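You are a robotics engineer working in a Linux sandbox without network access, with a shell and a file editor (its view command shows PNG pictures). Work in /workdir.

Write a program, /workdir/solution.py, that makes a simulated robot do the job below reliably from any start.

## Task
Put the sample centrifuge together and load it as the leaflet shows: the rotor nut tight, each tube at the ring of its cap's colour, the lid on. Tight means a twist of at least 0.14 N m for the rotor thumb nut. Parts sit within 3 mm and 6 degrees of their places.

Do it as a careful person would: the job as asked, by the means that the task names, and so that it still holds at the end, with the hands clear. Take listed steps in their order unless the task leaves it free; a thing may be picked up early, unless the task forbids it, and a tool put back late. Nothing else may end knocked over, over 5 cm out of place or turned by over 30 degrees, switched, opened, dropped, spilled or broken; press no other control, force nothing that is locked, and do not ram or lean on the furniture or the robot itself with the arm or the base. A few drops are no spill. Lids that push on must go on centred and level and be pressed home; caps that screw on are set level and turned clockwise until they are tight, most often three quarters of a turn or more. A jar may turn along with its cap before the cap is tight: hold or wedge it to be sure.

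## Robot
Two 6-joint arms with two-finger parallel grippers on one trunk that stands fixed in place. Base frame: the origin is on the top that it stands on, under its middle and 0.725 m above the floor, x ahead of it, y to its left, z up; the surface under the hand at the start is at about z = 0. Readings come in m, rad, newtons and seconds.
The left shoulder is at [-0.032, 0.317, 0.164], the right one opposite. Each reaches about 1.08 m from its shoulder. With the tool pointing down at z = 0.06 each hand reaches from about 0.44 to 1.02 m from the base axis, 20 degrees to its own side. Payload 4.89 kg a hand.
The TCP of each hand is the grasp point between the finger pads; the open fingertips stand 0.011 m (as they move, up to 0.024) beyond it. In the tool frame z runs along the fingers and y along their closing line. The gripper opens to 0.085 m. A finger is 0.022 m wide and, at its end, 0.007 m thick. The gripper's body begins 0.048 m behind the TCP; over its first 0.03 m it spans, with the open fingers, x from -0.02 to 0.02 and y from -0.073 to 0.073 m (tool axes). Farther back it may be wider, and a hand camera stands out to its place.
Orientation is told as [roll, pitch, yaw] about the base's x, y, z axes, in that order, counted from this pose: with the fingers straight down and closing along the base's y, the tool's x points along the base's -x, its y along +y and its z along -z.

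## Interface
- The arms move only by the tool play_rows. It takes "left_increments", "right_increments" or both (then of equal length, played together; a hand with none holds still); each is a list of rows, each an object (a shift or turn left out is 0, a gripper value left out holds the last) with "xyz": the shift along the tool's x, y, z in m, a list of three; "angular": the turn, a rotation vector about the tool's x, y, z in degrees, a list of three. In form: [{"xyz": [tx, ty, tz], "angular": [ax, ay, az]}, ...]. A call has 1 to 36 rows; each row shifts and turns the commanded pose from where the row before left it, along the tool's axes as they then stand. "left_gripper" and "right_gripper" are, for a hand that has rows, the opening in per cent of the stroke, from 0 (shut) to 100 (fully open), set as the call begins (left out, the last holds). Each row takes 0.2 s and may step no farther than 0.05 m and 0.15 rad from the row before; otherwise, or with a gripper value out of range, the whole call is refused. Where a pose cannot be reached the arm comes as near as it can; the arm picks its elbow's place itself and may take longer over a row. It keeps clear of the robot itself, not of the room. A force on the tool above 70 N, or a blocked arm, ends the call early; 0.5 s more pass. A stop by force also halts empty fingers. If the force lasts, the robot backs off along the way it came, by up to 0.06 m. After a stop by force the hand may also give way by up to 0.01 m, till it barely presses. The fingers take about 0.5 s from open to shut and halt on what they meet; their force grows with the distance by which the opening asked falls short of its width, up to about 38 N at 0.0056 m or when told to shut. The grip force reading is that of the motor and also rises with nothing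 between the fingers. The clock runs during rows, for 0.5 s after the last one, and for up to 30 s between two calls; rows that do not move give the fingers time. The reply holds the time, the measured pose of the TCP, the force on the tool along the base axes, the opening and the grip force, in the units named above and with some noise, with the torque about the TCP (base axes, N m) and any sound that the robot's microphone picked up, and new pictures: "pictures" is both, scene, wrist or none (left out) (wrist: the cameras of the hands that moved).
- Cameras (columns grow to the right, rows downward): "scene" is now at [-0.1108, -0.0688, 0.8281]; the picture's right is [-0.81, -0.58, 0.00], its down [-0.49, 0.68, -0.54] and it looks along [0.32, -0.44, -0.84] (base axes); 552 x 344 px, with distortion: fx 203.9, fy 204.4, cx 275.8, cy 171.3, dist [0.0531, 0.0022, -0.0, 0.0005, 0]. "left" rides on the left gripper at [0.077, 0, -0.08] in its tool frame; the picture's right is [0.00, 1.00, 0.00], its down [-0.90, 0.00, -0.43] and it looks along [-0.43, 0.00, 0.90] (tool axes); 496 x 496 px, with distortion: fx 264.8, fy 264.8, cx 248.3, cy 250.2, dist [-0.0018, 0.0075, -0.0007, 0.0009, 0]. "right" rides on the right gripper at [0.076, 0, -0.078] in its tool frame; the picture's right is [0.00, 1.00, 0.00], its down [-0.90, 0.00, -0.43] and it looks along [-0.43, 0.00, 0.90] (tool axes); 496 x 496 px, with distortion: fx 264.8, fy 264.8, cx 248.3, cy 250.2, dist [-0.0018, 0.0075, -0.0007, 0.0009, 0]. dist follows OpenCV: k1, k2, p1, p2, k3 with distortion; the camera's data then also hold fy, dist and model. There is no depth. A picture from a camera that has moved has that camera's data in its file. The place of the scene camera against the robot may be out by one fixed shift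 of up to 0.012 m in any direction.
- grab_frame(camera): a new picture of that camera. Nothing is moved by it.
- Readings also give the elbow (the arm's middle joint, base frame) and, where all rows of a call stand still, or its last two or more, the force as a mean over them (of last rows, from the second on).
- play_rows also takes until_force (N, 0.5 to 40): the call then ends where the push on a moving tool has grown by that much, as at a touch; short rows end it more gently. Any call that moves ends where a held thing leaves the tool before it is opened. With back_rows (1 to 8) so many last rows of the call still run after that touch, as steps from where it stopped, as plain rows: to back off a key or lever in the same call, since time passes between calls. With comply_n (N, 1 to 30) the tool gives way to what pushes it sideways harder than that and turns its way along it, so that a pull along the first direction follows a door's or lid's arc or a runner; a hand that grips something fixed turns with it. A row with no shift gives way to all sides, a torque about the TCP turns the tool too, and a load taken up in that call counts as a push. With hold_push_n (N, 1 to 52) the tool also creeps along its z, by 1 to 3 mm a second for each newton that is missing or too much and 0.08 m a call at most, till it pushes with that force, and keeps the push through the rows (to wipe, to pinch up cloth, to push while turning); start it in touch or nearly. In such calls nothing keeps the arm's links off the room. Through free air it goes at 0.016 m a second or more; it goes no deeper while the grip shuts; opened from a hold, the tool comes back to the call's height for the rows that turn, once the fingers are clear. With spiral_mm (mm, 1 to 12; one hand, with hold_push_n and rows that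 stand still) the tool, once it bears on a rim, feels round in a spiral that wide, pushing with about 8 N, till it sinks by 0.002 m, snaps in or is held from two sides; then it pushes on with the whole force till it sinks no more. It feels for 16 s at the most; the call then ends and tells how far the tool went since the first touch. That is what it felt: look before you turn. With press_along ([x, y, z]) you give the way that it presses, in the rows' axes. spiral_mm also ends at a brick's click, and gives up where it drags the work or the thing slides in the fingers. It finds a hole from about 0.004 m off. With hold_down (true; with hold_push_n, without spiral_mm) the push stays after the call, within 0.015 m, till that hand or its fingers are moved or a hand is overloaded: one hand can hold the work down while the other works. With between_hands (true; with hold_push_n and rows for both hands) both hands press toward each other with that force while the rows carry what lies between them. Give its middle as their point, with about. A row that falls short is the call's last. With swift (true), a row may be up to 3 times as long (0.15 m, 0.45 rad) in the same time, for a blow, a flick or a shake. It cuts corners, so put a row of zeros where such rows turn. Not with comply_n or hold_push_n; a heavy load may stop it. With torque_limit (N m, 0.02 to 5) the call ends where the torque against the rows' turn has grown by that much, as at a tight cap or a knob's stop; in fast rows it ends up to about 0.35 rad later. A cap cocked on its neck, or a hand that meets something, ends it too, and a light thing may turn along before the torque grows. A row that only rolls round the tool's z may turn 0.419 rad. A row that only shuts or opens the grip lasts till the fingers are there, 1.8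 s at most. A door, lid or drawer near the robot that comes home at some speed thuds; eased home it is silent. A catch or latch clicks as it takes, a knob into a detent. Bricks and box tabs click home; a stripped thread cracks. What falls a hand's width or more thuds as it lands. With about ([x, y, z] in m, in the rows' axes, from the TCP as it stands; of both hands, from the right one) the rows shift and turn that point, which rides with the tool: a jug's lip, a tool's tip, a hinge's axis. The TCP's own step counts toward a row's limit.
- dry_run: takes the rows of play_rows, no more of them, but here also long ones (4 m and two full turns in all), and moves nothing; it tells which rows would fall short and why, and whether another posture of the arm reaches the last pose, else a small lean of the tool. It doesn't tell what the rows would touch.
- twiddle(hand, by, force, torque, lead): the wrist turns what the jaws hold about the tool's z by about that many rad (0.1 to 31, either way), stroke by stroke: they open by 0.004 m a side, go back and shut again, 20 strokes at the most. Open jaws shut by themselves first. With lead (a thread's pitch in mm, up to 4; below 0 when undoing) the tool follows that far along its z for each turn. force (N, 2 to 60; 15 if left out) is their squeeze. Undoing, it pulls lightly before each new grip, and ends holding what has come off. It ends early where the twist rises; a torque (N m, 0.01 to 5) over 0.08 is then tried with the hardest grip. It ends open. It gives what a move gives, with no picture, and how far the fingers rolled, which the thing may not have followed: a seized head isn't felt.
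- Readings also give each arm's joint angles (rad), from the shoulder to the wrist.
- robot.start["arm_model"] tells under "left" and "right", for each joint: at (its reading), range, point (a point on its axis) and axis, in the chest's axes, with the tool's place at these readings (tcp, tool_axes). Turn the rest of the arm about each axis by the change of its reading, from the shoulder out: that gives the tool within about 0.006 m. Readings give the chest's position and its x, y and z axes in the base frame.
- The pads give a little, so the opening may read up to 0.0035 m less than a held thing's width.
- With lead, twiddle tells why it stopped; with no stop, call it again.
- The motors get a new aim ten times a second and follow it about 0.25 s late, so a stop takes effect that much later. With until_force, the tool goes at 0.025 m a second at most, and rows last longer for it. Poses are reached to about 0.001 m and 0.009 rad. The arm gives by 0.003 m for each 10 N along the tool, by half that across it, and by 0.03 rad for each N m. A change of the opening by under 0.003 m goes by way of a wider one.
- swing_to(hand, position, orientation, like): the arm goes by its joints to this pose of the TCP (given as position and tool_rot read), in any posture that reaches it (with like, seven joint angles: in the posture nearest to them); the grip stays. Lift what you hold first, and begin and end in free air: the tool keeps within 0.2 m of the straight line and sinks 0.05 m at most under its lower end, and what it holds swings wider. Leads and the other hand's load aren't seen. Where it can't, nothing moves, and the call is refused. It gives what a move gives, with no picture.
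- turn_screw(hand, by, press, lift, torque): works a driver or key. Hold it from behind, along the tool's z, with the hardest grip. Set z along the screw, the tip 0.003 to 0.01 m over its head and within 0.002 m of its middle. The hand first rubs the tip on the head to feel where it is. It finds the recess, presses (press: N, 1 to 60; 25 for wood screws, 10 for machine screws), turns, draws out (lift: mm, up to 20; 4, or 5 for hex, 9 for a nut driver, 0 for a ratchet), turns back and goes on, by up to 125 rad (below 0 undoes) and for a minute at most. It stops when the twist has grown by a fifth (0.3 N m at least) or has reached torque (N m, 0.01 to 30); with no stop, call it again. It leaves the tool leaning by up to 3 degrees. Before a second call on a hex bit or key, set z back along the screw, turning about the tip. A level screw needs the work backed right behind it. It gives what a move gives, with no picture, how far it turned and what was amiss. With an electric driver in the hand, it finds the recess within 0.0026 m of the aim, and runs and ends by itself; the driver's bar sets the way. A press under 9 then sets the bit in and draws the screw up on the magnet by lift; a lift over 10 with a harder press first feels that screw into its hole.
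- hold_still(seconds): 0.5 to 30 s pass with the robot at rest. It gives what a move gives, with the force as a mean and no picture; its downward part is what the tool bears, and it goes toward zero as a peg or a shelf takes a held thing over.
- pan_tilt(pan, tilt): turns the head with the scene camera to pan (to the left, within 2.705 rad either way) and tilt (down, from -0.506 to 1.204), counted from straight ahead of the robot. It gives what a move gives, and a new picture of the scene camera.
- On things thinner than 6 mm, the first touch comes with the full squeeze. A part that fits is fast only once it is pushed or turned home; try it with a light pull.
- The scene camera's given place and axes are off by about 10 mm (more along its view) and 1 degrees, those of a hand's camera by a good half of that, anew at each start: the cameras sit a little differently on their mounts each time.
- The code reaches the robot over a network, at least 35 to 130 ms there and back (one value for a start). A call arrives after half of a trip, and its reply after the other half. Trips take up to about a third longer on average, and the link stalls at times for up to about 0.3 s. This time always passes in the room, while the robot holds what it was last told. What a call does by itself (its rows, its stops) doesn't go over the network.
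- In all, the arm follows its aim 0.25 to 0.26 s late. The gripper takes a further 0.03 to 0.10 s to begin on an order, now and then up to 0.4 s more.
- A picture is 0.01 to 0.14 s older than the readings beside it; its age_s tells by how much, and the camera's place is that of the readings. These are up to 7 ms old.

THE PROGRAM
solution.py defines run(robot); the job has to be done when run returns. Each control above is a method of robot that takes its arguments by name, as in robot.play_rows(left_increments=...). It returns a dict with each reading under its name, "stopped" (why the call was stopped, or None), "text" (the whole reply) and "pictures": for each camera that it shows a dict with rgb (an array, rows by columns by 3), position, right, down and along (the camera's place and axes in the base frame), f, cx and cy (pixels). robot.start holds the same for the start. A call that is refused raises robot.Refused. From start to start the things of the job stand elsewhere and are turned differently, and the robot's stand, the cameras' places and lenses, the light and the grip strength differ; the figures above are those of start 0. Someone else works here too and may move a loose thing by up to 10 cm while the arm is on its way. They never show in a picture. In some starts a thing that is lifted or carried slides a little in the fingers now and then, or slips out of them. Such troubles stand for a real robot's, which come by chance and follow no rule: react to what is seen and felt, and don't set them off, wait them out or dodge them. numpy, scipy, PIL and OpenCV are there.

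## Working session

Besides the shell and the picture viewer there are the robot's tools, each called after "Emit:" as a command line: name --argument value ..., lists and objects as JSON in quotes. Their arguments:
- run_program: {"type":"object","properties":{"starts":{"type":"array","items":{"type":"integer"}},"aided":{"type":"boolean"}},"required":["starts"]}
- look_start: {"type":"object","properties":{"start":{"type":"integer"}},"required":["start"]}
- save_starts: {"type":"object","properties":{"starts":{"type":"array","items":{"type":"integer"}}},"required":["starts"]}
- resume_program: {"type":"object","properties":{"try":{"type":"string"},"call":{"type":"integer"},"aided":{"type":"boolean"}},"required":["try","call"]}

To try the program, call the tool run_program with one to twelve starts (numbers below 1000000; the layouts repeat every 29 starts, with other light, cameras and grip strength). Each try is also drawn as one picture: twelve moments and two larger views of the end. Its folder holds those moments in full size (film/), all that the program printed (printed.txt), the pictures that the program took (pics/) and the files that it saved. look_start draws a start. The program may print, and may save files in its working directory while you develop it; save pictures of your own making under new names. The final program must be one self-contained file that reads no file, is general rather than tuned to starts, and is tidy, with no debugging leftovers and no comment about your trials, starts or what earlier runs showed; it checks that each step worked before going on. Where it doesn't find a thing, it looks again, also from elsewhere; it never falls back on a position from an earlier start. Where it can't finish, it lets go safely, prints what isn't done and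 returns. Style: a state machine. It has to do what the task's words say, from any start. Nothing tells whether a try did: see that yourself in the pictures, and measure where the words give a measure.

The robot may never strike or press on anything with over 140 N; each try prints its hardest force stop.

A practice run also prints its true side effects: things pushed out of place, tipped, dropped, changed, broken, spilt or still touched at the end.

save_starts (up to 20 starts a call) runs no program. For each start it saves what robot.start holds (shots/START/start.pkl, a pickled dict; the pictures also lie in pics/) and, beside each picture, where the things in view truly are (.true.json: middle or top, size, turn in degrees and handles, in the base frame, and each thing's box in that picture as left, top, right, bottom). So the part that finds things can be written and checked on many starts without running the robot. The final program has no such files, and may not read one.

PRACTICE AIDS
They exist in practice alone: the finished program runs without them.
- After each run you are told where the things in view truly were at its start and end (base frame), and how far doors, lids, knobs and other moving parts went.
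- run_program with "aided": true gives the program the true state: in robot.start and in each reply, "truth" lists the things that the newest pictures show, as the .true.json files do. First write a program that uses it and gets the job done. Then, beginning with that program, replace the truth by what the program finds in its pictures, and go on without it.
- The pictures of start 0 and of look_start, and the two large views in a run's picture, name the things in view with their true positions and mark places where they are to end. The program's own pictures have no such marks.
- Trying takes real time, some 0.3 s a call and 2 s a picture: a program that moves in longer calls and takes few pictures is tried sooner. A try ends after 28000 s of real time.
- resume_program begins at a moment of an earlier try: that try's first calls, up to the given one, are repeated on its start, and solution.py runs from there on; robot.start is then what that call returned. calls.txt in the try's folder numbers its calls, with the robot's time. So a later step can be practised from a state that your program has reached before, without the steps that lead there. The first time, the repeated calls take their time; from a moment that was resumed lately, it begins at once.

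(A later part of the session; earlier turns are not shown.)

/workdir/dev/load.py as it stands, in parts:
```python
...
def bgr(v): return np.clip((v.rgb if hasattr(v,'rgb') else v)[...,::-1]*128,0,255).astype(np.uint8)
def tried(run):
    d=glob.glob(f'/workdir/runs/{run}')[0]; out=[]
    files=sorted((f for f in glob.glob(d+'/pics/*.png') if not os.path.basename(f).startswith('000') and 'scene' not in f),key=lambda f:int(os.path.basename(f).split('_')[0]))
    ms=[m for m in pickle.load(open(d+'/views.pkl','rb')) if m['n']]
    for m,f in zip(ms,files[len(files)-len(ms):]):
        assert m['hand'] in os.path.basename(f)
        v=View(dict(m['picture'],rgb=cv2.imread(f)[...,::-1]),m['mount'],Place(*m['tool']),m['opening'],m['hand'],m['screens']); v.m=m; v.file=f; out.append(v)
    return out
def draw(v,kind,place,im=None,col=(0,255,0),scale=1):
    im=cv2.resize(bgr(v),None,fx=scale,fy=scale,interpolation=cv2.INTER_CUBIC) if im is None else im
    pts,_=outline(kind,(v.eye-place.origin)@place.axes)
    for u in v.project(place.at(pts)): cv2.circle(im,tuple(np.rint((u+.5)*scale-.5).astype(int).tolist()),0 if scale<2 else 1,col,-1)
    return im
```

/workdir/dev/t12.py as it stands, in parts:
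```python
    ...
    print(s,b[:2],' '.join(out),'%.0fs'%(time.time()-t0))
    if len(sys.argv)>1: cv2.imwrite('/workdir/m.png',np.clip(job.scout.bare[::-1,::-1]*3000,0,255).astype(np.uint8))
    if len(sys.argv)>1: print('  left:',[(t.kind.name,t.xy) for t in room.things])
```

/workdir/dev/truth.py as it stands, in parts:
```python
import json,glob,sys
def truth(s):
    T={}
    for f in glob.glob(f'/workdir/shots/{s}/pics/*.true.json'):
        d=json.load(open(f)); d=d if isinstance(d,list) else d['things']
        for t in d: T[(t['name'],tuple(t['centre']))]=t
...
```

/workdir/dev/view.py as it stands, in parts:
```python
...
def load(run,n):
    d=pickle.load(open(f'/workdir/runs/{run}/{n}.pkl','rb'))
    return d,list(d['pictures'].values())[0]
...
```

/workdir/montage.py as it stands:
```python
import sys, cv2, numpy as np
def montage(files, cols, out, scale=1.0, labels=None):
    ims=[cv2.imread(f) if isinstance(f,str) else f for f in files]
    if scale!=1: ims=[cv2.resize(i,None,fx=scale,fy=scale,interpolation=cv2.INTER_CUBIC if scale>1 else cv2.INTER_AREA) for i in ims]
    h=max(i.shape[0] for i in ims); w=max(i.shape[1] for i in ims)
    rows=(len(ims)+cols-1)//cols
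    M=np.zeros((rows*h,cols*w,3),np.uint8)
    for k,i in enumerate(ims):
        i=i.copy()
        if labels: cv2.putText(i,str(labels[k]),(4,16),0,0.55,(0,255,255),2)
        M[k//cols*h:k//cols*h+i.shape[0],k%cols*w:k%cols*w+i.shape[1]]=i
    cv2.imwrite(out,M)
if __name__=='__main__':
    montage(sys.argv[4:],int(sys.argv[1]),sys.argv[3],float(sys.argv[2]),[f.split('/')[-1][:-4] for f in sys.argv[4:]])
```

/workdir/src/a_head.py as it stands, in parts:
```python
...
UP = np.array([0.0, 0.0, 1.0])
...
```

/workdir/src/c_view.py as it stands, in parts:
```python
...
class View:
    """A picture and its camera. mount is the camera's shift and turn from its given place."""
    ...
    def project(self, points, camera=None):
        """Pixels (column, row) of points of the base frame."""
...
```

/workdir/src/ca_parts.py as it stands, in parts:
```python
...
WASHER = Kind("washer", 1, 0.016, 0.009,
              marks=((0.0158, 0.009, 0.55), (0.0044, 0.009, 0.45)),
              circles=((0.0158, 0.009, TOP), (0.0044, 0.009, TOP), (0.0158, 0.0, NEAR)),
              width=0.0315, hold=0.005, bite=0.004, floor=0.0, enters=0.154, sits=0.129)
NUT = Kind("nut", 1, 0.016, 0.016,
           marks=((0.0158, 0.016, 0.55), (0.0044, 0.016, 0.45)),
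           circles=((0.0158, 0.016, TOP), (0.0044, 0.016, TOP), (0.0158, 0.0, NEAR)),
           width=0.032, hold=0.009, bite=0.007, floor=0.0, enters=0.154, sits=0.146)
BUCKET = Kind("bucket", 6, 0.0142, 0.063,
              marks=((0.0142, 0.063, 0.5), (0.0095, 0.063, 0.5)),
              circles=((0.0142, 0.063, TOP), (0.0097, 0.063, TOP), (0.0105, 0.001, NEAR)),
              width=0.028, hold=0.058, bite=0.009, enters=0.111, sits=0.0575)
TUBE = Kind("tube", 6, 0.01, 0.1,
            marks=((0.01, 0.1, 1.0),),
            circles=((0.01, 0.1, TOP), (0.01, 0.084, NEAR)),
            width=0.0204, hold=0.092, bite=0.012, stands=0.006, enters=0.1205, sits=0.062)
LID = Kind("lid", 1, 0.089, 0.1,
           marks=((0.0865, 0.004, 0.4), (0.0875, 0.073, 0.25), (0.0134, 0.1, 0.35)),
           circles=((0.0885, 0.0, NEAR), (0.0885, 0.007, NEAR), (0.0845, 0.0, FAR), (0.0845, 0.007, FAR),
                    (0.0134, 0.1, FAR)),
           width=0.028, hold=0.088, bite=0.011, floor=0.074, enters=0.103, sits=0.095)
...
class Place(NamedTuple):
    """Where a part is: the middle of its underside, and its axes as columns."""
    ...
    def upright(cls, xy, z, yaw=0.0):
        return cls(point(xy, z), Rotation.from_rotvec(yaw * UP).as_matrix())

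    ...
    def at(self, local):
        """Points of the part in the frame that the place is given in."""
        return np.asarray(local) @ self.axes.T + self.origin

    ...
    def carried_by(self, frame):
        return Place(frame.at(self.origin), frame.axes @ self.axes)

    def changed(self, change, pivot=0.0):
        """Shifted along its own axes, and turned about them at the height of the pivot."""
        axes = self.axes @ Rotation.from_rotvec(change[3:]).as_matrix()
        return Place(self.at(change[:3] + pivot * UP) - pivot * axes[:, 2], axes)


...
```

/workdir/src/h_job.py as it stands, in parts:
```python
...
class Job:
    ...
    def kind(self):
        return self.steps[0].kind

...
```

View /workdir/runs/021_start3/film.png

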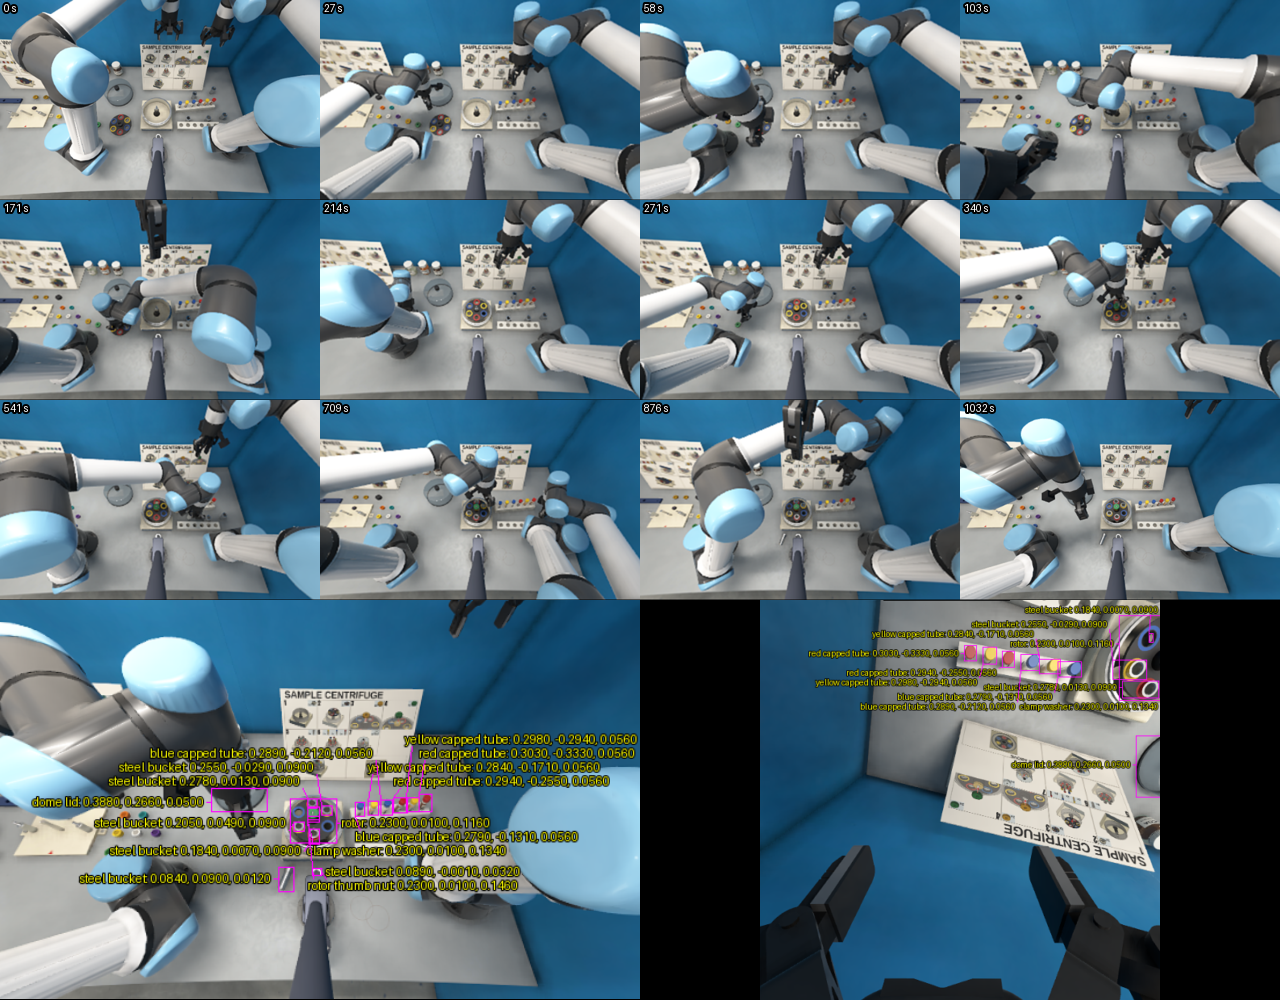

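```bash
cd /workdir; awk '/CHOOSE \[bucket 5\]/{f=1} f' runs/021_start3/log.txt | grep -v "fit rotor" | cut -c1-260 | head -90; grep -A1 "^SURVEY" runs/021_start3/log.txt | cut -c1-900
```

```text
CHOOSE [bucket 5] #154 t=699 cpu=108
  plan 5.32 right [ 0.2208 -0.3971]  0.79 0.26 True
APPROACH [bucket 5] #154 t=699 cpu=111
    #155 r 18 {'right_gripper': 56.47058823529411} p[ 0.227  -0.3845  0.1305] r[0.005 0.262 0.789] w0.0481 F[-0.3, 0.6, 0.9] e[-7.3 -0.9  0.5] 
  fit bucket [ 0.2205 -0.3957  0.    ] d [-0.1 -0.4  0. ] yaw 0.000 match 0.65 shown 1.00
GRIP [bucket 5] #155 t=706 cpu=111
    #156 r 13 {'until_force': 5} p[ 0.2198 -0.3906  0.0772] r[0.005 0.262 0.789] w0.0481 F[0.3, 0.5, 0.3] e[-9.2  1.8  5.2] right hand out of reach, approached as far as the arm can: row 12 (row 12: the arm would meet the robot's body; short by 0.005 m and 0.0
    #157 r 4 {'right_gripper': 0.0} p[ 0.2199 -0.3907  0.0775] r[0.004 0.262 0.789] w0.0266 F[0.4, -0.5, 0.5] e[-9.1  1.7  5.5] 
    #158 r 6  p[ 0.219  -0.3915  0.0839] r[0.005 0.262 0.789] w0.0266 F[0.2, 0.6, -1.3] e[ -4.2   1.6 -58.1] right hand out of reach, approached as far as the arm can: row 1 (row 1: the arm would meet the robot's body; short by 0.007 m and 0.0 rad)
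CARRY [bucket 5] #158 t=712 cpu=111
    #159 l 7  p[0.2106 0.1631 0.3568] r[-0.005 -0.007 -1.044] w0.0853 F[0.2, 0.2, -0.6] e[ 0.6  2.9 -3.2] 
    #160 r 20  p[ 0.2046 -0.0272  0.2114] r[0.005 0.27  0.679] w0.0259 F[0.1, -0.1, -0.9] e[ -3.6   1.7 -56.1] 
  TROUBLE the right arm did not arrive: it fell short
RECOVER [bucket 5] #160 t=719 cpu=112
    #161 r 5  p[ 0.2039 -0.0263  0.2693] r[0.005 0.27  0.679] w0.0259 F[0.9, -0.2, -0.6] e[-0.7  0.9 -1.7] 
CARRY [bucket 5] #161 t=721 cpu=112
    #162 l 3  p[0.2737 0.2088 0.3595] r[-0.007  0.004 -0.784] w0.0853 F[0.3, -0.1, 0.7] e[ 1.6  0.9 -0.5] 
    #163 r 9  p[ 0.2061 -0.0282  0.2659] r[0.002 0.261 1.381] w0.0259 F[-0.5, -0.2, -0.7] e[-0.3 -0.4 -1.6] 
  in_hand bucket d [ 0.6 -0.1  0.3] turn [-0.001  0.004 -0.   ] match 0.13
FIT [bucket 5] #163 t=724 cpu=113
    #164 r 14 {'until_force': 6} p[ 0.2051 -0.0257  0.203 ] r[-0.005  0.251  1.379] w0.0259 F[-0.6, 0.0, -0.5] e[-0.   1.4 -1.6] 
    #165 r 2 {'until_force': 6} p[ 0.205  -0.0279  0.1989] r[-0.005  0.253  1.379] w0.0259 F[-0.6, -0.5, -0.3] e[ 0.2  0.7 -1.7] 
    #166 r 2 {'until_force': 6} p[ 0.2052 -0.0278  0.195 ] r[-0.005  0.253  1.379] w0.0259 F[-0.9, 0.5, 0.3] e[ 0.6  0.4 -1.6] 
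    #167 r 2 {'until_force': 6} p[ 0.2045 -0.0265  0.1901] r[-0.005  0.253  1.379] w0.0259 F[0.7, -0.1, 1.0] e[ 0.3  1.4 -2.5] 
    #168 r 20 {'until_force': 7} p[ 0.2044 -0.0273  0.1637] r[-0.005  0.253  1.379] w0.0259 F[-0.1, 0.2, 1.3] e[ 0.1  1.3 25.7] stopped in row 12 (right hand): the force on the tool changed by as much as was asked; the commanded pose now lies on the row's line
    #169 r 5 {'spiral_mm': 3, 'hold_push_n': 9} p[ 0.2072 -0.0282  0.1503] r[0.    0.293 1.389] w0.0259 F[-0.6, -1.1, 2.7] e[  2.8  -0.9 -13.4] the right tool went since the first touch: [0.0027, -0.0012, -0.0131] | stopped in row 5 (right hand): it sank and b
    #170 r 6 {'until_force': 7} p[ 0.207  -0.0282  0.1502] r[0.    0.292 1.389] w0.0259 F[0.2, 0.3, 0.6] e[-0.2  0.  12.2] stopped in row 3 (right hand): the force on the tool changed by as much as was asked; the commanded pose now lies on the row's line, as f
  TROUBLE the bucket stays 11 mm above its seat
RECOVER [bucket 5] #170 t=743 cpu=113
    #171 r 10  p[ 0.2074 -0.0282  0.2702] r[0.    0.29  1.389] w0.0259 F[0.7, 0.6, 0.1] e[ 0.4  0.  -0.8] 
CARRY [bucket 5] #171 t=746 cpu=113
    #172 r 6  p[ 0.2072 -0.0271  0.2676] r[0.009 0.259 1.028] w0.0259 F[0.5, -0.3, -0.6] e[ 0.9  0.4 -0. ] 
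  in_hand bucket d [-0.4  0.1 -0.3] turn [-0.001 -0.004 -0.   ] match 0.11
FIT [bucket 5] #172 t=748 cpu=115
    #173 r 14 {'until_force': 6} p[ 0.2071 -0.0282  0.2046] r[0.003 0.265 1.028] w0.0259 F[1.0, -0.2, -1.0] e[ 1.  -0.3  0.2] 
    #174 r 2 {'until_force': 6} p[ 0.2063 -0.0282  0.2007] r[0.003 0.265 1.028] w0.0259 F[-0.6, 0.5, -0.3] e[ 0.8 -0.6  0.3] 
    #175 r 22 {'until_force': 7} p[ 0.2053 -0.0278  0.1512] r[0.003 0.265 1.028] w0.0259 F[1.6, 0.1, 0.1] e[-0.2 -0.2 13.2] stopped in row 19 (right hand): the force on the tool changed by as much as was asked; the commanded pose now lies on the row's line, as
    #176 r 5 {'spiral_mm': 3, 'hold_push_n': 9} p[ 0.2059 -0.0278  0.149 ] r[0.017 0.288 1.002] w0.0259 F[0.2, 5.6, 7.7] e[ 0.6  0.  -2.2] the right tool went since the first touch: [0.0003, -0.0004, -0.0018]
    #177 r 5 {'until_force': 7} p[ 0.2053 -0.0282  0.1497] r[0.005 0.289 0.991] w0.0259 F[1.0, 2.1, 1.0] e[-0.6 -0.4 11.7] stopped in row 2 (right hand): the force on the tool changed by as much as was asked; the commanded pose now lies on the row's line, as f
  TROUBLE the bucket stays 11 mm above its seat
RECOVER [bucket 5] #177 t=776 cpu=115
    #178 r 10  p[ 0.2037 -0.0299  0.2695] r[-0.007  0.292  0.988] w0.0259 F[0.0, 0.5, -0.2] e[-1.6 -1.7 -1.3] 
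CARRY [bucket 5] #178 t=778 cpu=115
SET_DOWN [bucket 5] #178 t=778 cpu=115
    #179 r 27  p[0.0812 0.0772 0.152 ] r[-0.007  0.255 -0.522] w0.0259 F[-0.3, 0.3, -1.2] e[-1.6 -1.2 -5.4] 
  in_hand bucket d [-0.9  0.6 -0.1] turn [-0.003 -0.014 -0.001] match 0.21
    #180 r 2  p[0.0815 0.0758 0.1248] r[-0.003  0.265 -0.522] w0.0259 F[0.5, -0.3, -0.6] e[-1.2 -1.9 -2.7] 
    #181 r 19 {'until_force': 3} p[0.0824 0.0758 0.074 ] r[-0.003  0.265 -0.522] w0.0259 F[-0.3, 0.0, -1.0] e[-0.3 -1.9 -0.5] 
    #182 r 3 {'right_gripper': 56.47058823529411} p[0.0826 0.0759 0.0728] r[-0.003  0.265 -0.522] w0.048 F[0.0, -0.5, -0.8] e[-0.1 -1.8 -1.7] 
    #183 r 4  p[0.0953 0.0666 0.128 ] r[-0.003  0.257 -0.524] w0.048 F[0.3, 0.1, 0.7] e[-0.9 -1.5 -2.7] 
CHOOSE [bucket 5] #183 t=794 cpu=117
  plan 3.27 left [0.0804 0.0775]  -3.14 0.0 True
APPROACH [bucket 5] #183 t=794 cpu=117
    #184 r 16  p[ 0.3547 -0.1238  0.3606] r[-0.001  0.002  0.787] w0.048 F[-0.5, 1.3, 0.2] e[-2.3 -0.8  0.6] 
    #185 l 24 {'left_gripper': 56.47058823529411} p[0.0795 0.0816 0.1327] r[ 0.002 -0.009  3.14 ] w0.0479 F[-0.1, -0.3, -0.2] e[-0.9  4.1  0.2] 
  fit bucket [0.1088 0.0171 0.    ] d [-0.4 -0.2  0. ] yaw 0.000 match 0.30 shown 1.00
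SEARCH [bucket 5] #185 t=805 cpu=119
    #186 l 16 {'left_gripper': 99.99999999999999} p[0.1207 0.1001 0.2895] r[-0.002  0.251 -1.575] w0.0852 F[-0.7, 1.0, -0.1] e[ 0.7  0.1 -0.5] 
    #187 l 16 {'left_gripper': 99.99999999999999} p[0.2235 0.0001 0.2877] r[0.    0.255 0.   ] w0.0852 F[0.4, -0.2, 0.0] e[ 3.5  0.1 -2.3] 
  wall -0.5357554719867823 base [ 0.2291  0.0092 -0.0024] 1.5711010859254924 [('bucket', '', 0.089, -0.002, 1.4), ('tube', 'yellow', 0.283, -0.173, 2.45), ('tube', 'blue', 0.278, -0.132, 2.38), ('tube', 'yellow', 0.297, -0.295, 1.35), ('tube', 'red', 0.292, -0
CHOOSE [bucket 5] #187 t=814 cpu=121
  plan 16.21 left [ 0.0886 -0.0018]  -2.36 -0.35 True
APPROACH [bucket 5] #187 t=814 cpu=124
    #188 l 25 {'left_gripper': 56.47058823529411} p[0.1077 0.0167 0.1271] r[-0.004 -0.355 -2.358] w0.0481 F[0.6, 0.6, 0.4] e[ 1.1  0.5 -0.9] 
  fit bucket [ 0.1869 -0.0586  0.    ] d [0.5 1.4 0. ] yaw 0.000 match 0.16 shown 1.00
  fit bucket [0.1244 0.0269 0.    ] d [-0.  -1.1  0. ] yaw 0.000 match 0.17 shown 1.00
  fit bucket [0.0971 0.0308 0.    ] d [-0.3 -0.2  0. ] yaw 0.000 match 0.18 shown 1.00
  fit bucket [0.1332 0.0848 0.    ] d [-0.2 -0.2  0. ] yaw 0.000 match 0.14 shown 1.00
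  fit bucket [0.1849 0.0429 0.    ] d [-0.4 -0.   0. ] yaw 0.000 match 0.29 shown 1.00
  fit bucket [0.0363 0.0376 0.    ] d [1.  0.6 0. ] yaw 0.000 match 0.32 shown 1.00
SEARCH [bucket 5] #188 t=823 cpu=124
    #189 r 5  p[ 0.4212 -0.2123  0.5035] r[-0.005  0.     0.522] w0.048 F[0.2, -0.7, -0.3] e[-2.5 -2.3  3.5] 
    #190 l 18 {'left_gripper': 99.99999999999999} p[ 0.3199 -0.2007  0.2901] r[0.    0.244 3.14 ] w0.0854 F[1.1, 0.1, -0.8] e[-0.1 -0.7  0.1] 
    #191 l 18 {'left_gripper': 99.99999999999999} p[0.3216 0.2993 0.2887] r[-0.003  0.249 -1.571] w0.0854 F[1.2, -0.4, -0.1] e[ 1.6 -0.7 -1.3] 
    #192 l 28 {'left_gripper': 99.99999999999999} p[0.3217 0.2008 0.289 ] r[0.007 0.248 1.57 ] w0.0854 F[0.3, -1.4, 0.5] e[ 1.7  0.8 -1. ] 
    #193 l 17 {'left_gripper': 99.99999999999999} p[ 0.2205 -0.1989  0.2911] r[0.    0.255 0.785] w0.0854 F[-0.8, 0.6, -0.3] e[0.5 1.1 1.1] 
    #194 l 24  p[0.0602 0.1229 0.3567] r[-0.004 -0.002 -1.575] w0.0854 F[0.1, -0.2, 0.8] e[ 0.2  2.9 -3.3] 
    #195 r 19 {'right_gripper': 99.99999999999999} p[0.2189 0.2005 0.2866] r[-0.007  0.246 -0.001] w0.0849 F[0.0, -0.5, -1.2] e[-1.1  0.5 -3.4] 
    #196 r 12  p[0.3333 0.0579 0.3606] r[-0.003  0.007  1.049] w0.0849 F[0.1, 1.1, 0.7] e[-1.7  1.6  0.6] 
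    #197 l 14 {'left_gripper': 99.99999999999999} p[0.3212 0.4017 0.2888] r[-0.002  0.252 -1.571] w0.0854 F[-0.2, -0.5, 0.5] e[ 1.2  1.7 -1.2] 
    #198 r 9  p[ 0.1682 -0.0112  0.618 ] r[-0.003  0.007  1.313] w0.0849 F[-0.6, -0.3, 0.2] e[-0.5  3.1 -2. ] 
    #199 l 23 {'left_gripper': 99.99999999999999} p[ 0.3243 -0.1998  0.2892] r[-0.007  0.246 -1.573] w0.0854 F[-0.4, 0.3, 0.2] e[ 4.3  0.2 -0.8] 
  wall -0.5357554719867823 base [ 0.2291  0.0092 -0.0024] 1.5711010859254924 [('tube', 'yellow', 0.283, -0.173, 2.45), ('tube', 'blue', 0.278, -0.132, 2.38), ('tube', 'yellow', 0.297, -0.295, 1.35), ('tube', 'red', 0.292, -0.255, 1.3), ('tube', 'red', 0.301, -
CHOOSE [bucket 5] #199 t=876 cpu=133
  plan 15.8 left [ 0.0891 -0.0029]  -2.36 -0.26 True
APPROACH [bucket 5] #199 t=876 cpu=137
    #200 l 18 {'left_gripper': 56.47058823529411} p[0.103  0.0101 0.1313] r[-0.002 -0.267 -2.356] w0.0481 F[-0.2, 0.3, 0.1] e[ 0.3 -0.5  1.3] 
  fit bucket [ 0.1943 -0.047   0.    ] d [0.3 0.1 0. ] yaw 0.000 match 0.18 shown 1.00
  fit bucket [0.0924 0.0267 0.    ] d [0.5 0.8 0. ] yaw 0.000 match 0.21 shown 1.00
  fit bucket [0.1309 0.0806 0.    ] d [-0.1 -0.3  0. ] yaw 0.000 match 0.21 shown 1.00
SURVEY [rotor] #20 t=108 cpu=22
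    #21 r 13  p[ 0.4657 -0.311   0.5012] r[-0.002 -0.004  0.262] w0.085 F[0.0, -0.7, -0.8] e[0.  0.3 1.2] 
```

```bash
cd /workdir; grep -h "#156 \|#158 " runs/021_start3/log.txt | cut -c100-520; cat > dev/show.py <<'E'
from load import *
run=sys.argv[1]; ns=[int(a) for a in sys.argv[3:]]; cols=int(sys.argv[2])
vs={v.m['n']:v for v in tried(run)}
ims=[]
for n in ns:
    im=bgr(vs[n]).copy(); cv2.putText(im,f"{n} {vs[n].m['state']} {vs[n].m['step']}",(5,20),0,0.6,(0,255,255),2); ims.append(im)
while len(ims)%cols: ims.append(np.zeros_like(ims[0]))
cv2.imwrite('/workdir/m.png',np.vstack([np.hstack(ims[i:i+cols]) for i in range(0,len(ims),cols)]))
E
cd dev; python3 show.py 021_start3 3 155 163 179 185 188 200
```

```text
, 0.3] e[-9.2  1.8  5.2] right hand out of reach, approached as far as the arm can: row 12 (row 12: the arm would meet the robot's body; short by 0.005 m and 0.0 rad)
.6 -58.1] right hand out of reach, approached as far as the arm can: row 1 (row 1: the arm would meet the robot's body; short by 0.007 m and 0.0 rad)
Traceback (most recent call last):
  File "/workdir/dev/show.py", line 3, in <module>
    vs={v.m['n']:v for v in tried(run)}
                            ~~~~~^^^^^
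  File "/workdir/dev/load.py", line 16, in tried
    assert m['hand'] in os.path.basename(f)
           ^^^^^^^^^^^^^^^^^^^^^^^^^^^^^^^^
AssertionError
```

View /workdir/m.png

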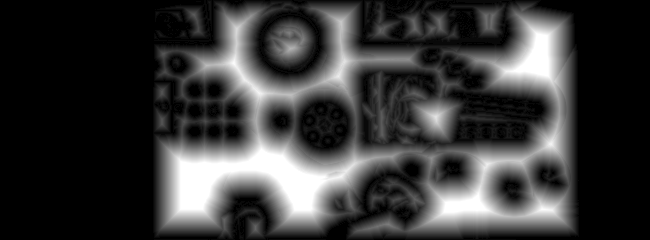

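```bash
cd /workdir; ls runs/021_start3/pics | head -8; python3 - <<'E'
s=open('dev/load.py').read()
a=s.index("    for m,f in zip(ms,files[len"); b=s.index("        v=View(dict(m['picture']")
s=s[:a]+"""    import json
    pos=[np.array(json.load(open(f[:-4]+'.json'))['position']) for f in files]; k=-1
    for m in ms:
        k=next(j for j in range(k+1,len(files)) if np.abs(pos[j]-m['picture']['position']).max()<3e-4); f=files[k]
"""+s[b:]
open('dev/load.py','w').write(s)
E
cd dev; python3 show.py 021_start3 3 155 163 179 185 188 200
```

```text
000_left.json
000_left.png
000_right.json
000_right.png
000_scene.json
000_scene.png
001_left.json
001_left.png
```

View /workdir/m.png

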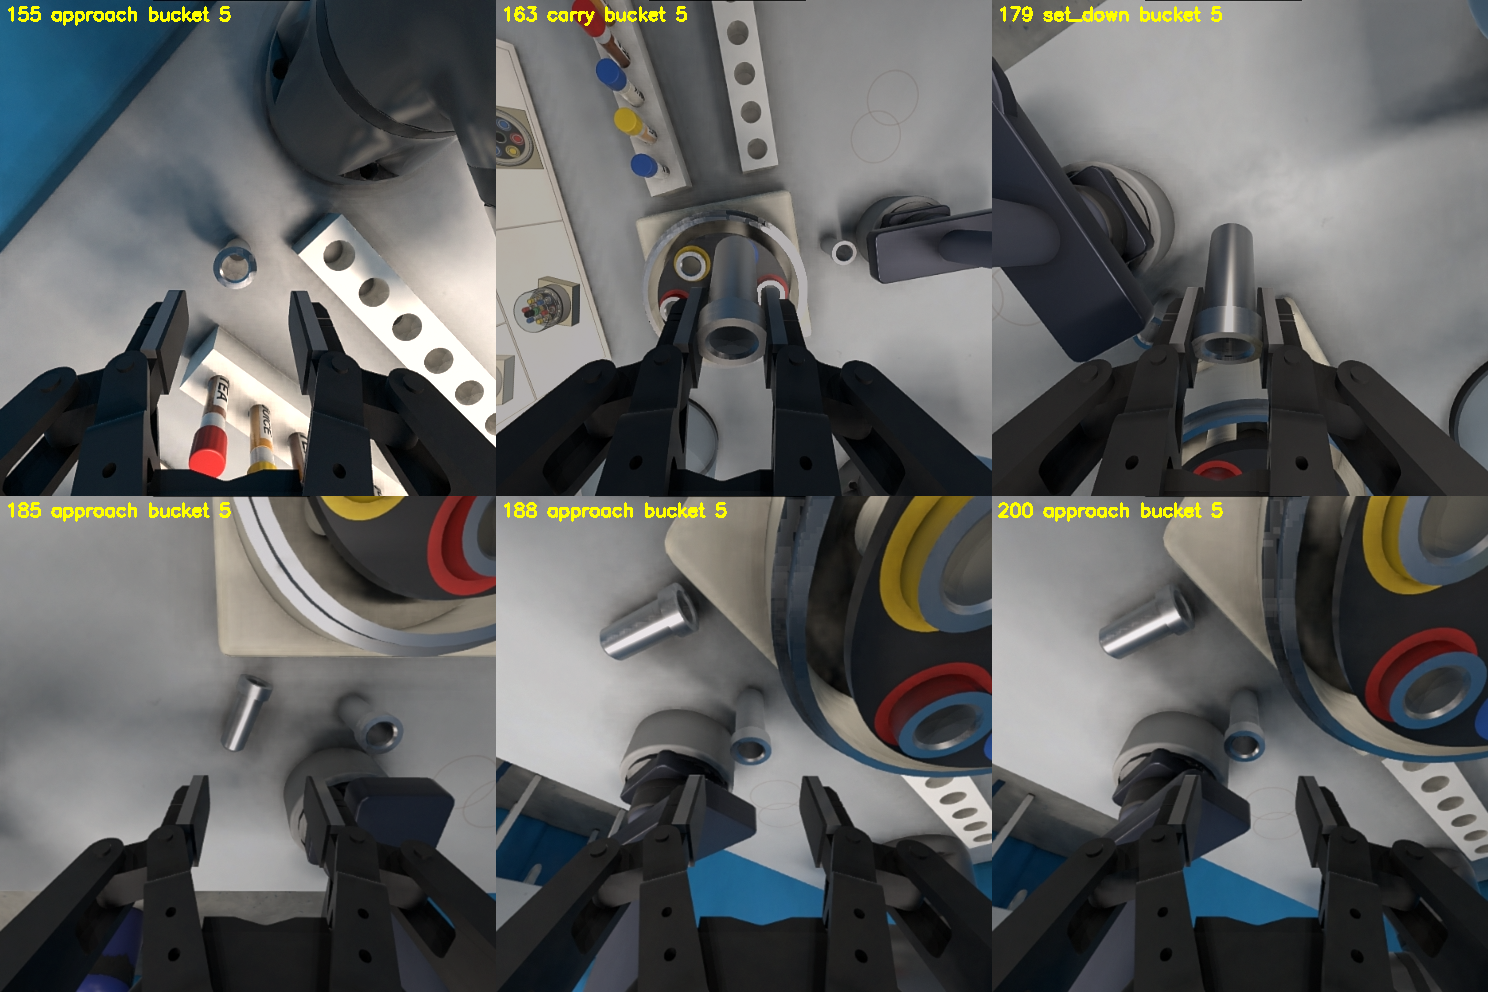

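```bash
cd /workdir; awk '/CHOOSE \[washer\]/{f=1} f' runs/021_start22/log.txt | grep -v "fit rotor" | cut -c1-330 | head -16;  awk '/CHOOSE \[lid\]/{f=1} f' runs/021_start23/log.txt | grep -v "fit rotor" | cut -c1-230 | head -30; grep -h "^  wall" runs/021_start22/log.txt | tail -1 | cut -c1-900
```

```text
CHOOSE [washer] #43 t=243 cpu=79
  plan 14.36 right [ 0.1485 -0.4868]  -0.52 0.68 False
APPROACH [washer] #43 t=243 cpu=79
    #44 r 17 {'right_gripper': 60.588235294117645} p[ 0.2043 -0.5176  0.0941] r[ 0.001  0.673 -0.522] w0.052 F[0.7, -0.5, 0.6] e[1.7 0.4 0.8] 
  fit washer [ 0.1484 -0.487   0.    ] d [-0.1 -0.2  0. ] yaw 0.000 match 0.89 shown 1.00
GRIP [washer] #44 t=248 cpu=80
    #45 r 19 {'until_force': 5} p[ 0.178  -0.5049  0.0581] r[ 0.004  0.672 -0.52 ] w0.052 F[-0.3, 0.2, 1.1] e[ 23.2 -13.2  30.9] stopped in row 12 (right hand): the force on the tool changed by as much as was asked; the commanded pose now lies on the row's line, as far along as the tool got
    #46 r 2  p[ 0.203  -0.5167  0.0933] r[-0.011  0.681 -0.527] w0.052 F[0.3, 0.4, -1.4] e[0.5 1.5 0. ] 
  TROUBLE the fingers met something on their way to the washer
RECOVER [washer] #46 t=252 cpu=80
    #47 r 10  p[ 0.2044 -0.5149  0.214 ] r[-0.009  0.681 -0.527] w0.052 F[-0.8, -0.5, 1.3] e[1.4 1.8 0.5] 
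CHOOSE [washer] #47 t=255 cpu=80
  plan 16.36 right [ 0.1484 -0.487 ]  -0.52 0.68 False
APPROACH [washer] #47 t=255 cpu=81
    #48 r 6 {'right_gripper': 60.588235294117645} p[ 0.2024 -0.5157  0.0938] r[-0.009  0.682 -0.527] w0.052 F[-0.5, -0.5, 0.2] e[-0.1  2.5  0.5] 
  fit washer [ 0.1483 -0.4869  0.    ] d [-0.1  0.1  0. ] yaw 0.000 match 0.87 shown 1.00
CHOOSE [lid] #241 t=968 cpu=208
  plan 0.02 right [ 0.4852 -0.3198]  0.0 0.0 True
APPROACH [lid] #241 t=968 cpu=208
    #242 r 21 {'right_gripper': 56.47058823529411} p[ 0.4849 -0.3194  0.1651] r[0.009 0.001 0.005] w0.0479 F[-0.5, -0.1, 0.3] e[-0.3  0.4  4.6] 
  fit lid [ 0.4871 -0.3213  0.    ] d [-0.1 -0.9  0. ] yaw 0.000 match 0.54 shown 0.98
GRIP [lid] #242 t=973 cpu=208
    #243 r 14 {'until_force': 5} p[ 0.4876 -0.3204  0.1034] r[0.009 0.001 0.003] w0.0479 F[0.1, -0.8, -0.6] e[0.2 1.2 2.9] 
    #244 r 4 {'right_gripper': 0.0} p[ 0.4876 -0.3204  0.1036] r[0.009 0.001 0.003] w0.0271 F[2.4, -0.3, 0.6] e[0.2 1.2 3.1] 
    #245 r 6  p[ 0.4887 -0.3202  0.1735] r[0.009 0.001 0.003] w0.0271 F[-0.4, 0.2, -1.4] e[1.6 1.1 3. ] 
CARRY [lid] #245 t=980 cpu=208
    #246 r 16  p[ 0.3313 -0.5437  0.2946] r[ 0.002  0.007 -0.782] w0.0271 F[0.4, 0.0, -0.8] e[ 0.4 -2.7  1. ] 
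  in_hand lid d [-1.7 -1.7  0.7] turn [ 0.009 -0.003  0.   ] match 0.73
FIT [lid] #246 t=984 cpu=210
    #247 r 16 {'until_force': 6} p[ 0.3319 -0.5389  0.2239] r[ 0.002  0.007 -0.78 ] w0.0271 F[-0.3, 0.8, -2.2] e[ 0.8 -0.   0.6] 
    #248 r 2 {'until_force': 6} p[ 0.3317 -0.5388  0.2206] r[ 0.002  0.007 -0.78 ] w0.0271 F[0.2, 0.2, -1.3] e[1.2 0.3 1.3] 
    #249 r 2 {'until_force': 6} p[ 0.3321 -0.5388  0.2173] r[ 0.002  0.007 -0.78 ] w0.0271 F[-0.8, 0.1, -2.3] e[2.  0.6 2. ] 
    #250 r 2 {'until_force': 6} p[ 0.3306 -0.5391  0.2133] r[ 0.002  0.007 -0.78 ] w0.0271 F[0.2, -0.2, -3.0] e[1.3 0.6 2. ] 
    #251 r 6 {'until_force': 7} p[ 0.3313 -0.5392  0.1991] r[ 0.003  0.009 -0.78 ] w0.0271 F[-1.3, -0.6, -2.1] e[1.5 0.6 0.8] 
    #252 r 6 {'hold_push_n': 9} p[ 0.3307 -0.5394  0.1985] r[ 0.007  0.005 -0.779] w0.0271 F[-4.7, -1.8, 4.4] e[0.9 0.4 0.2] 
    #253 r 1  p[ 0.3309 -0.5391  0.1986] r[ 0.     0.007 -0.778] w0.0271 F[-6.8, -5.3, 5.4] e[ 0.2  0.3 -0.5] 
    #254 r 3 {'right_gripper': 47.05882352941176} p[ 0.3309 -0.539   0.1987] r[ 0.     0.007 -0.777] w0.0402 F[0.2, -0.5, 0.3] e[ 0.2  0.4 -0.4] 
    #255 r 5  p[ 0.3326 -0.5383  0.2702] r[ 0.     0.007 -0.777] w0.0402 F[-0.9, 0.4, 0.5] e[ 1.7  0.7 -3.5] 
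CHECK [lid] #255 t=1001 cpu=210
    #256 r 2 {'right_gripper': 99.99999999999999} p[ 0.3326 -0.5383  0.27  ] r[ 0.     0.007 -0.777] w0.0853 F[-0.8, 0.5, -0.9] e[ 1.7  0.7 -3.7] 
  fit lid [ 0.3317 -0.5414  0.095 ] d [ 1.1 -0.8  0. ] yaw 0.000 match 0.39 shown 1.00
  TROUBLE the lid does not show in its place
RECOVER [lid] #256 t=1002 cpu=210
CHECK [lid] #256 t=1002 cpu=210
    #257 r 10 {'right_gripper': 99.99999999999999} p[ 0.3577 -0.5401  0.2612] r[ 0.004  0.302 -0.002] w0.0853 F[-0.1, -0.3, -0.7] e[ 1.7  0.6 -2.8] 
    #258 r 28 {'right_gripper': 99.99999999999999} p[ 0.3279 -0.5406  0.2647] r[ 0.    -0.003  3.14 ] w0.0853 F[0.7, 0.3, 0.8] e[ 1.2  0.1 -3.8] 
  wall -0.9847891567641649 base [ 0.329  -0.4398 -0.0021] 1.5594994438904648 [('rotor', '', 0.282, -0.224, 5.21), ('washer', '', 0.149, -0.487, 1.48), ('nut', '', 0.295, -0.098, 5.03), ('bucket', '', 0.443, -0.607, 2.44), ('bucket', '', 0.484, -0.536, 2.38), ('bucket', '', 0.409, -0.659, 2.35), ('bucket', '', 0.157, -0.6, 2.01), ('bucket', '', 0.132, -0.884, 1.06), ('bucket', '', 0.096, -0.778, 0.98), ('tube', 'red', 0.335, -0.75, 2.52), ('tube', 'blue', 0.34, -0.709, 2.51), ('tube', 'yellow', 0.331, -0.79, 2.45), ('tube', 'yellow', 0.345, -0.668, 2.41), ('tube', 'blue', 0.35, -0.627, 2.31), ('tube', 'red', 0.326, -0.831, 1.18), ('lid', '', 0.525, -0.124, 1.14)]
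```

```bash
cd /workdir/dev; python3 show.py 021_start22 1 44; cp ../m.png ../m2.png; python3 - <<'E'
from load import *
vs={v.m['n']:v for v in tried('021_start23')}
ims=[cv2.imread('/workdir/m2.png')]
for n in (256,257):
    ims.append(draw(vs[n],LID,Place.upright((0.331,-0.539),0.095)))
f=cv2.imread(sorted(glob.glob('/workdir/runs/021_start22/film/*'))[-3])
print(sorted(glob.glob('/workdir/runs/021_start22/film/*')))
cv2.imwrite('/workdir/m.png',np.hstack(ims))
E
```

```text
['/workdir/runs/021_start22/film/00_0s.png', '/workdir/runs/021_start22/film/01_20s.png', '/workdir/runs/021_start22/film/02_42s.png', '/workdir/runs/021_start22/film/03_55s.png', '/workdir/runs/021_start22/film/04_77s.png', '/workdir/runs/021_start22/film/05_105s.png', '/workdir/runs/021_start22/film/06_160s.png', '/workdir/runs/021_start22/film/07_180s.png', '/workdir/runs/021_start22/film/08_221s.png', '/workdir/runs/021_start22/film/09_248s.png', '/workdir/runs/021_start22/film/10_291s.png', '/workdir/runs/021_start22/film/11_321s.png']
```

View /workdir/m.png

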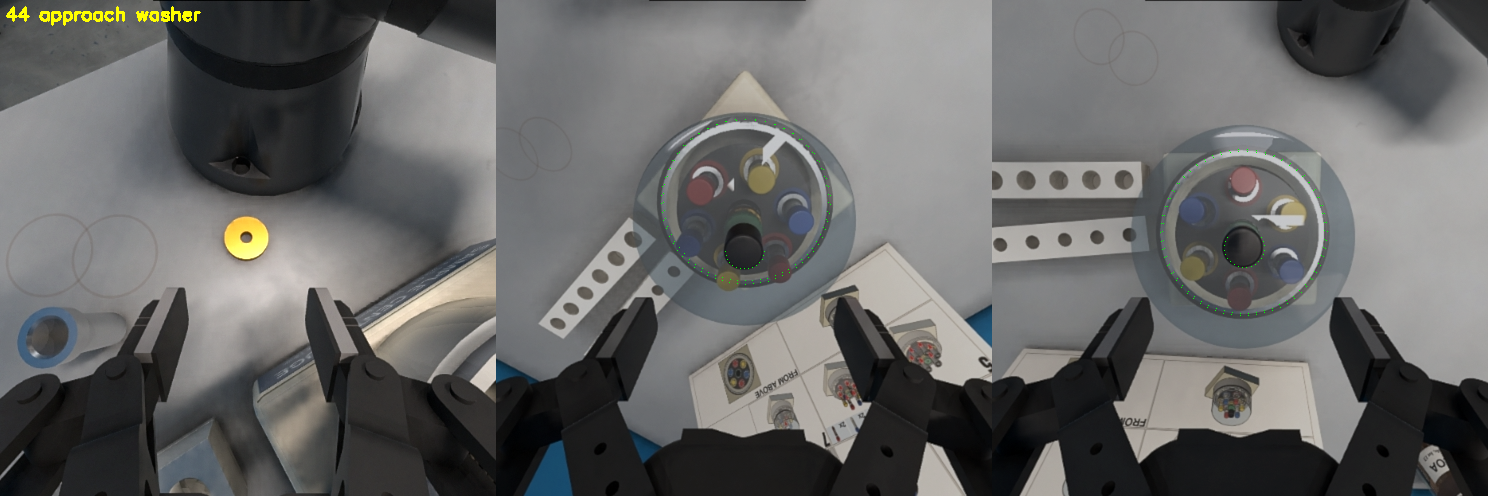

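```bash
cd /workdir/dev; cat t19.py; python3 - <<'E'
from load import *
v=tried('020_start9')
print([t for t in v[30].m['truth']][:3])
E
cat > z1.py <<'E'
from load import *
def crop(v,kind,place,half,scale,overlay=True):
    c=v.project(place.at(kind.height/2*UP)); 
    im=draw(v,kind,place,scale=scale) if overlay else cv2.resize(bgr(v),None,fx=scale,fy=scale,interpolation=cv2.INTER_CUBIC)
    im=cv2.copyMakeBorder(im,500,500,500,500,0); x,y=(c*scale+500).astype(int); h=half*scale
    return im[y-h:y+h,x-h:x+h]
if __name__=='__main__':
    rows=[[],[]]
    for run in ('020_start9','021_start2','021_start3','021_start23'):
        vs=tried(run)
        a=[v for v in vs if v.m['state']=='approach' and v.m['step']=='nut'][-1]
        c=[v for v in vs if v.m['state']=='carry' and v.m['step']=='nut'][0]
        rows[0].append(crop(a,NUT,Place(*a.m['thing']),45,4,False))
        rows[1].append(crop(c,NUT,Place(*c.m['held']).carried_by(Place(*c.tool)),60,3))
    cv2.imwrite('/workdir/m.png',np.vstack([np.hstack(r) for r in rows]))
E
python3 z1.py
```

```text
from load import *
NAME={'rotor':'rotor','washer':'clamp washer','nut':'rotor thumb nut','bucket':'steel bucket','tube':'capped tube','lid':'dome lid'}
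K={k.name:k for k in KINDS}
def things(tr): return [] if tr is None else tr if isinstance(tr,list) else tr['things']
def held_truth(v):
    k=K[v.m['step'].split()[0]]; held=Place(*v.m['held']); c=held.carried_by(v.tool).at(k.height/2*UP)
    ts=[t for t in things(v.m['truth']) if t['name'].endswith(NAME[k.name])]
    if not ts: return k,held,None,None
    t=min(ts,key=lambda t:np.linalg.norm(t['centre']-c)); return k,held,t,(t['centre']-c)@v.tool.axes
if __name__=='__main__':
  for run in sys.argv[1:]:
    for v in tried(run):
        if v.m['held'] is not None:
            k,held,t,d=held_truth(v); new=in_hand(v,k,held)
            print(run,v.m['n'],v.m['step'],'w',v.opening,'true d',None if t is None else (np.round(d*1000,1),t['tilt']),'meas d',np.round(1000*(new.at(k.height/2*UP)-held.at(k.height/2*UP)),1),np.degrees(Rotation.from_matrix(new.axes@held.axes.T).as_rotvec()).round(1))
[{'name': 'rotor', 'centre': [0.33, -0.34, 0.116], 'size': [0.132, 0.132, 0.026], 'yaw': -90.0, 'tilt': 0, 'foot_top_z': [0.103, 0.129]}, {'name': 'clamp washer', 'centre': [0.331, -0.34, 0.134], 'size': [0.032, 0.03, 0.009], 'yaw': -88.0, 'tilt': 0, 'foot_top_z': [0.129, 0.138]}, {'name': 'steel bucket', 'centre': [0.416, -0.51, 0.032], 'size': [0.028, 0.027, 0.063], 'yaw': 63.0, 'tilt': 0, 'foot_top_z': [0.0, 0.063]}]
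```

View /workdir/m.png

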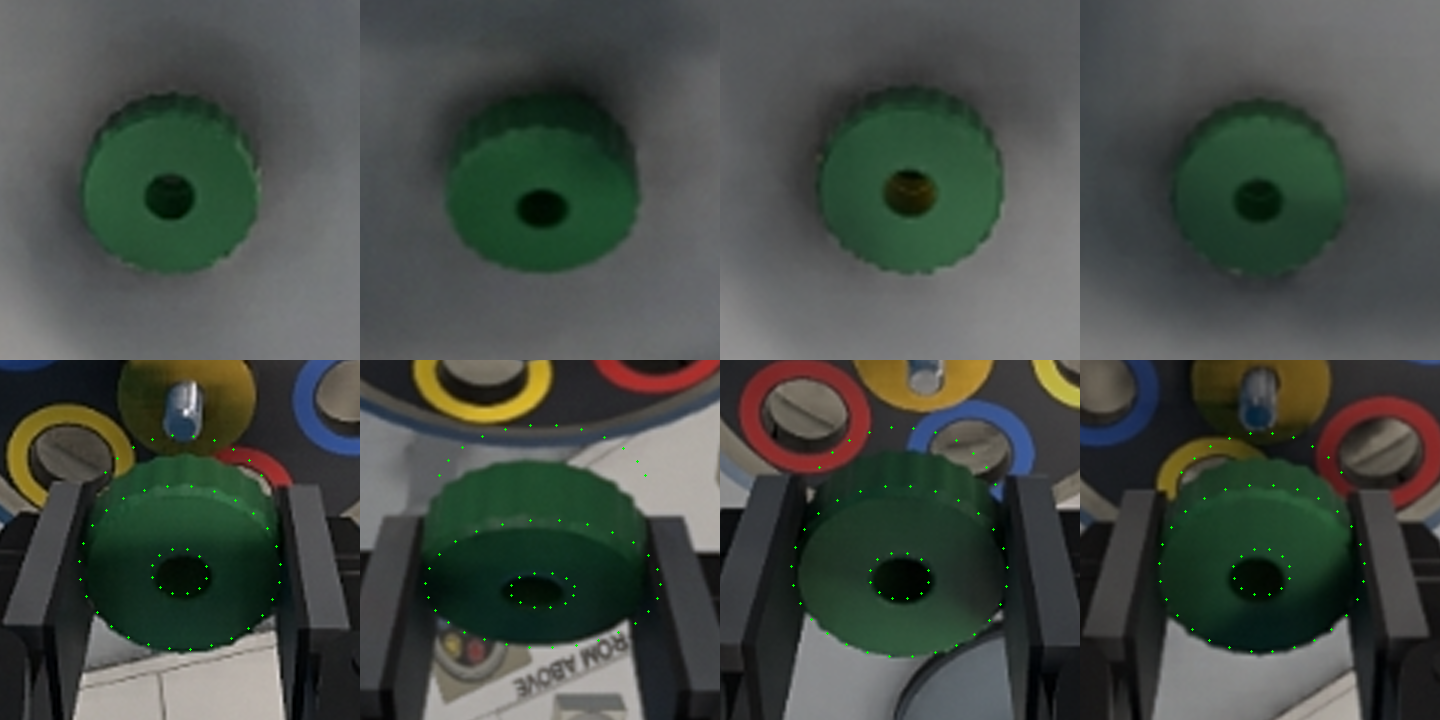

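```bash
cd /workdir/dev; cat > z2.py <<'E'
from z1 import *
rows=[]
for kind,st,half,sc in ((BUCKET,'bucket 2',90,2),(TUBE,'tube 2',90,2)):
    row=[]
    for run in ('020_start9','021_start23'):
        vs=tried(run)
        c=[v for v in vs if v.m['state']=='carry' and v.m['step']==st][0]
        row.append(crop(c,kind,Place(*c.m['held']).carried_by(Place(*c.tool)).changed(np.array([0,0,0.012,0,0,0])),half,sc,False))
        row.append(crop(c,kind,Place(*c.m['held']).carried_by(Place(*c.tool)),half,sc))
    rows.append(np.hstack(row))
row=[]
for run in ('020_start9','021_start23'):
    vs=tried(run)
    c=[v for v in vs if v.m['state']=='carry' and v.m['step']=='washer'][0]
    row.append(crop(c,WASHER,Place(*c.m['held']).carried_by(Place(*c.tool)),60,3))
    c=[v for v in vs if v.m['state']=='carry' and v.m['step']=='lid'][0]
    row.append(cv2.resize(draw(c,LID,Place(*c.m['held']).carried_by(Place(*c.tool))),(360,360),interpolation=cv2.INTER_AREA))
rows.append(np.hstack(row))
cv2.imwrite('/workdir/m.png',np.vstack(rows))
E
python3 z2.py
```

```text
(no output)
```

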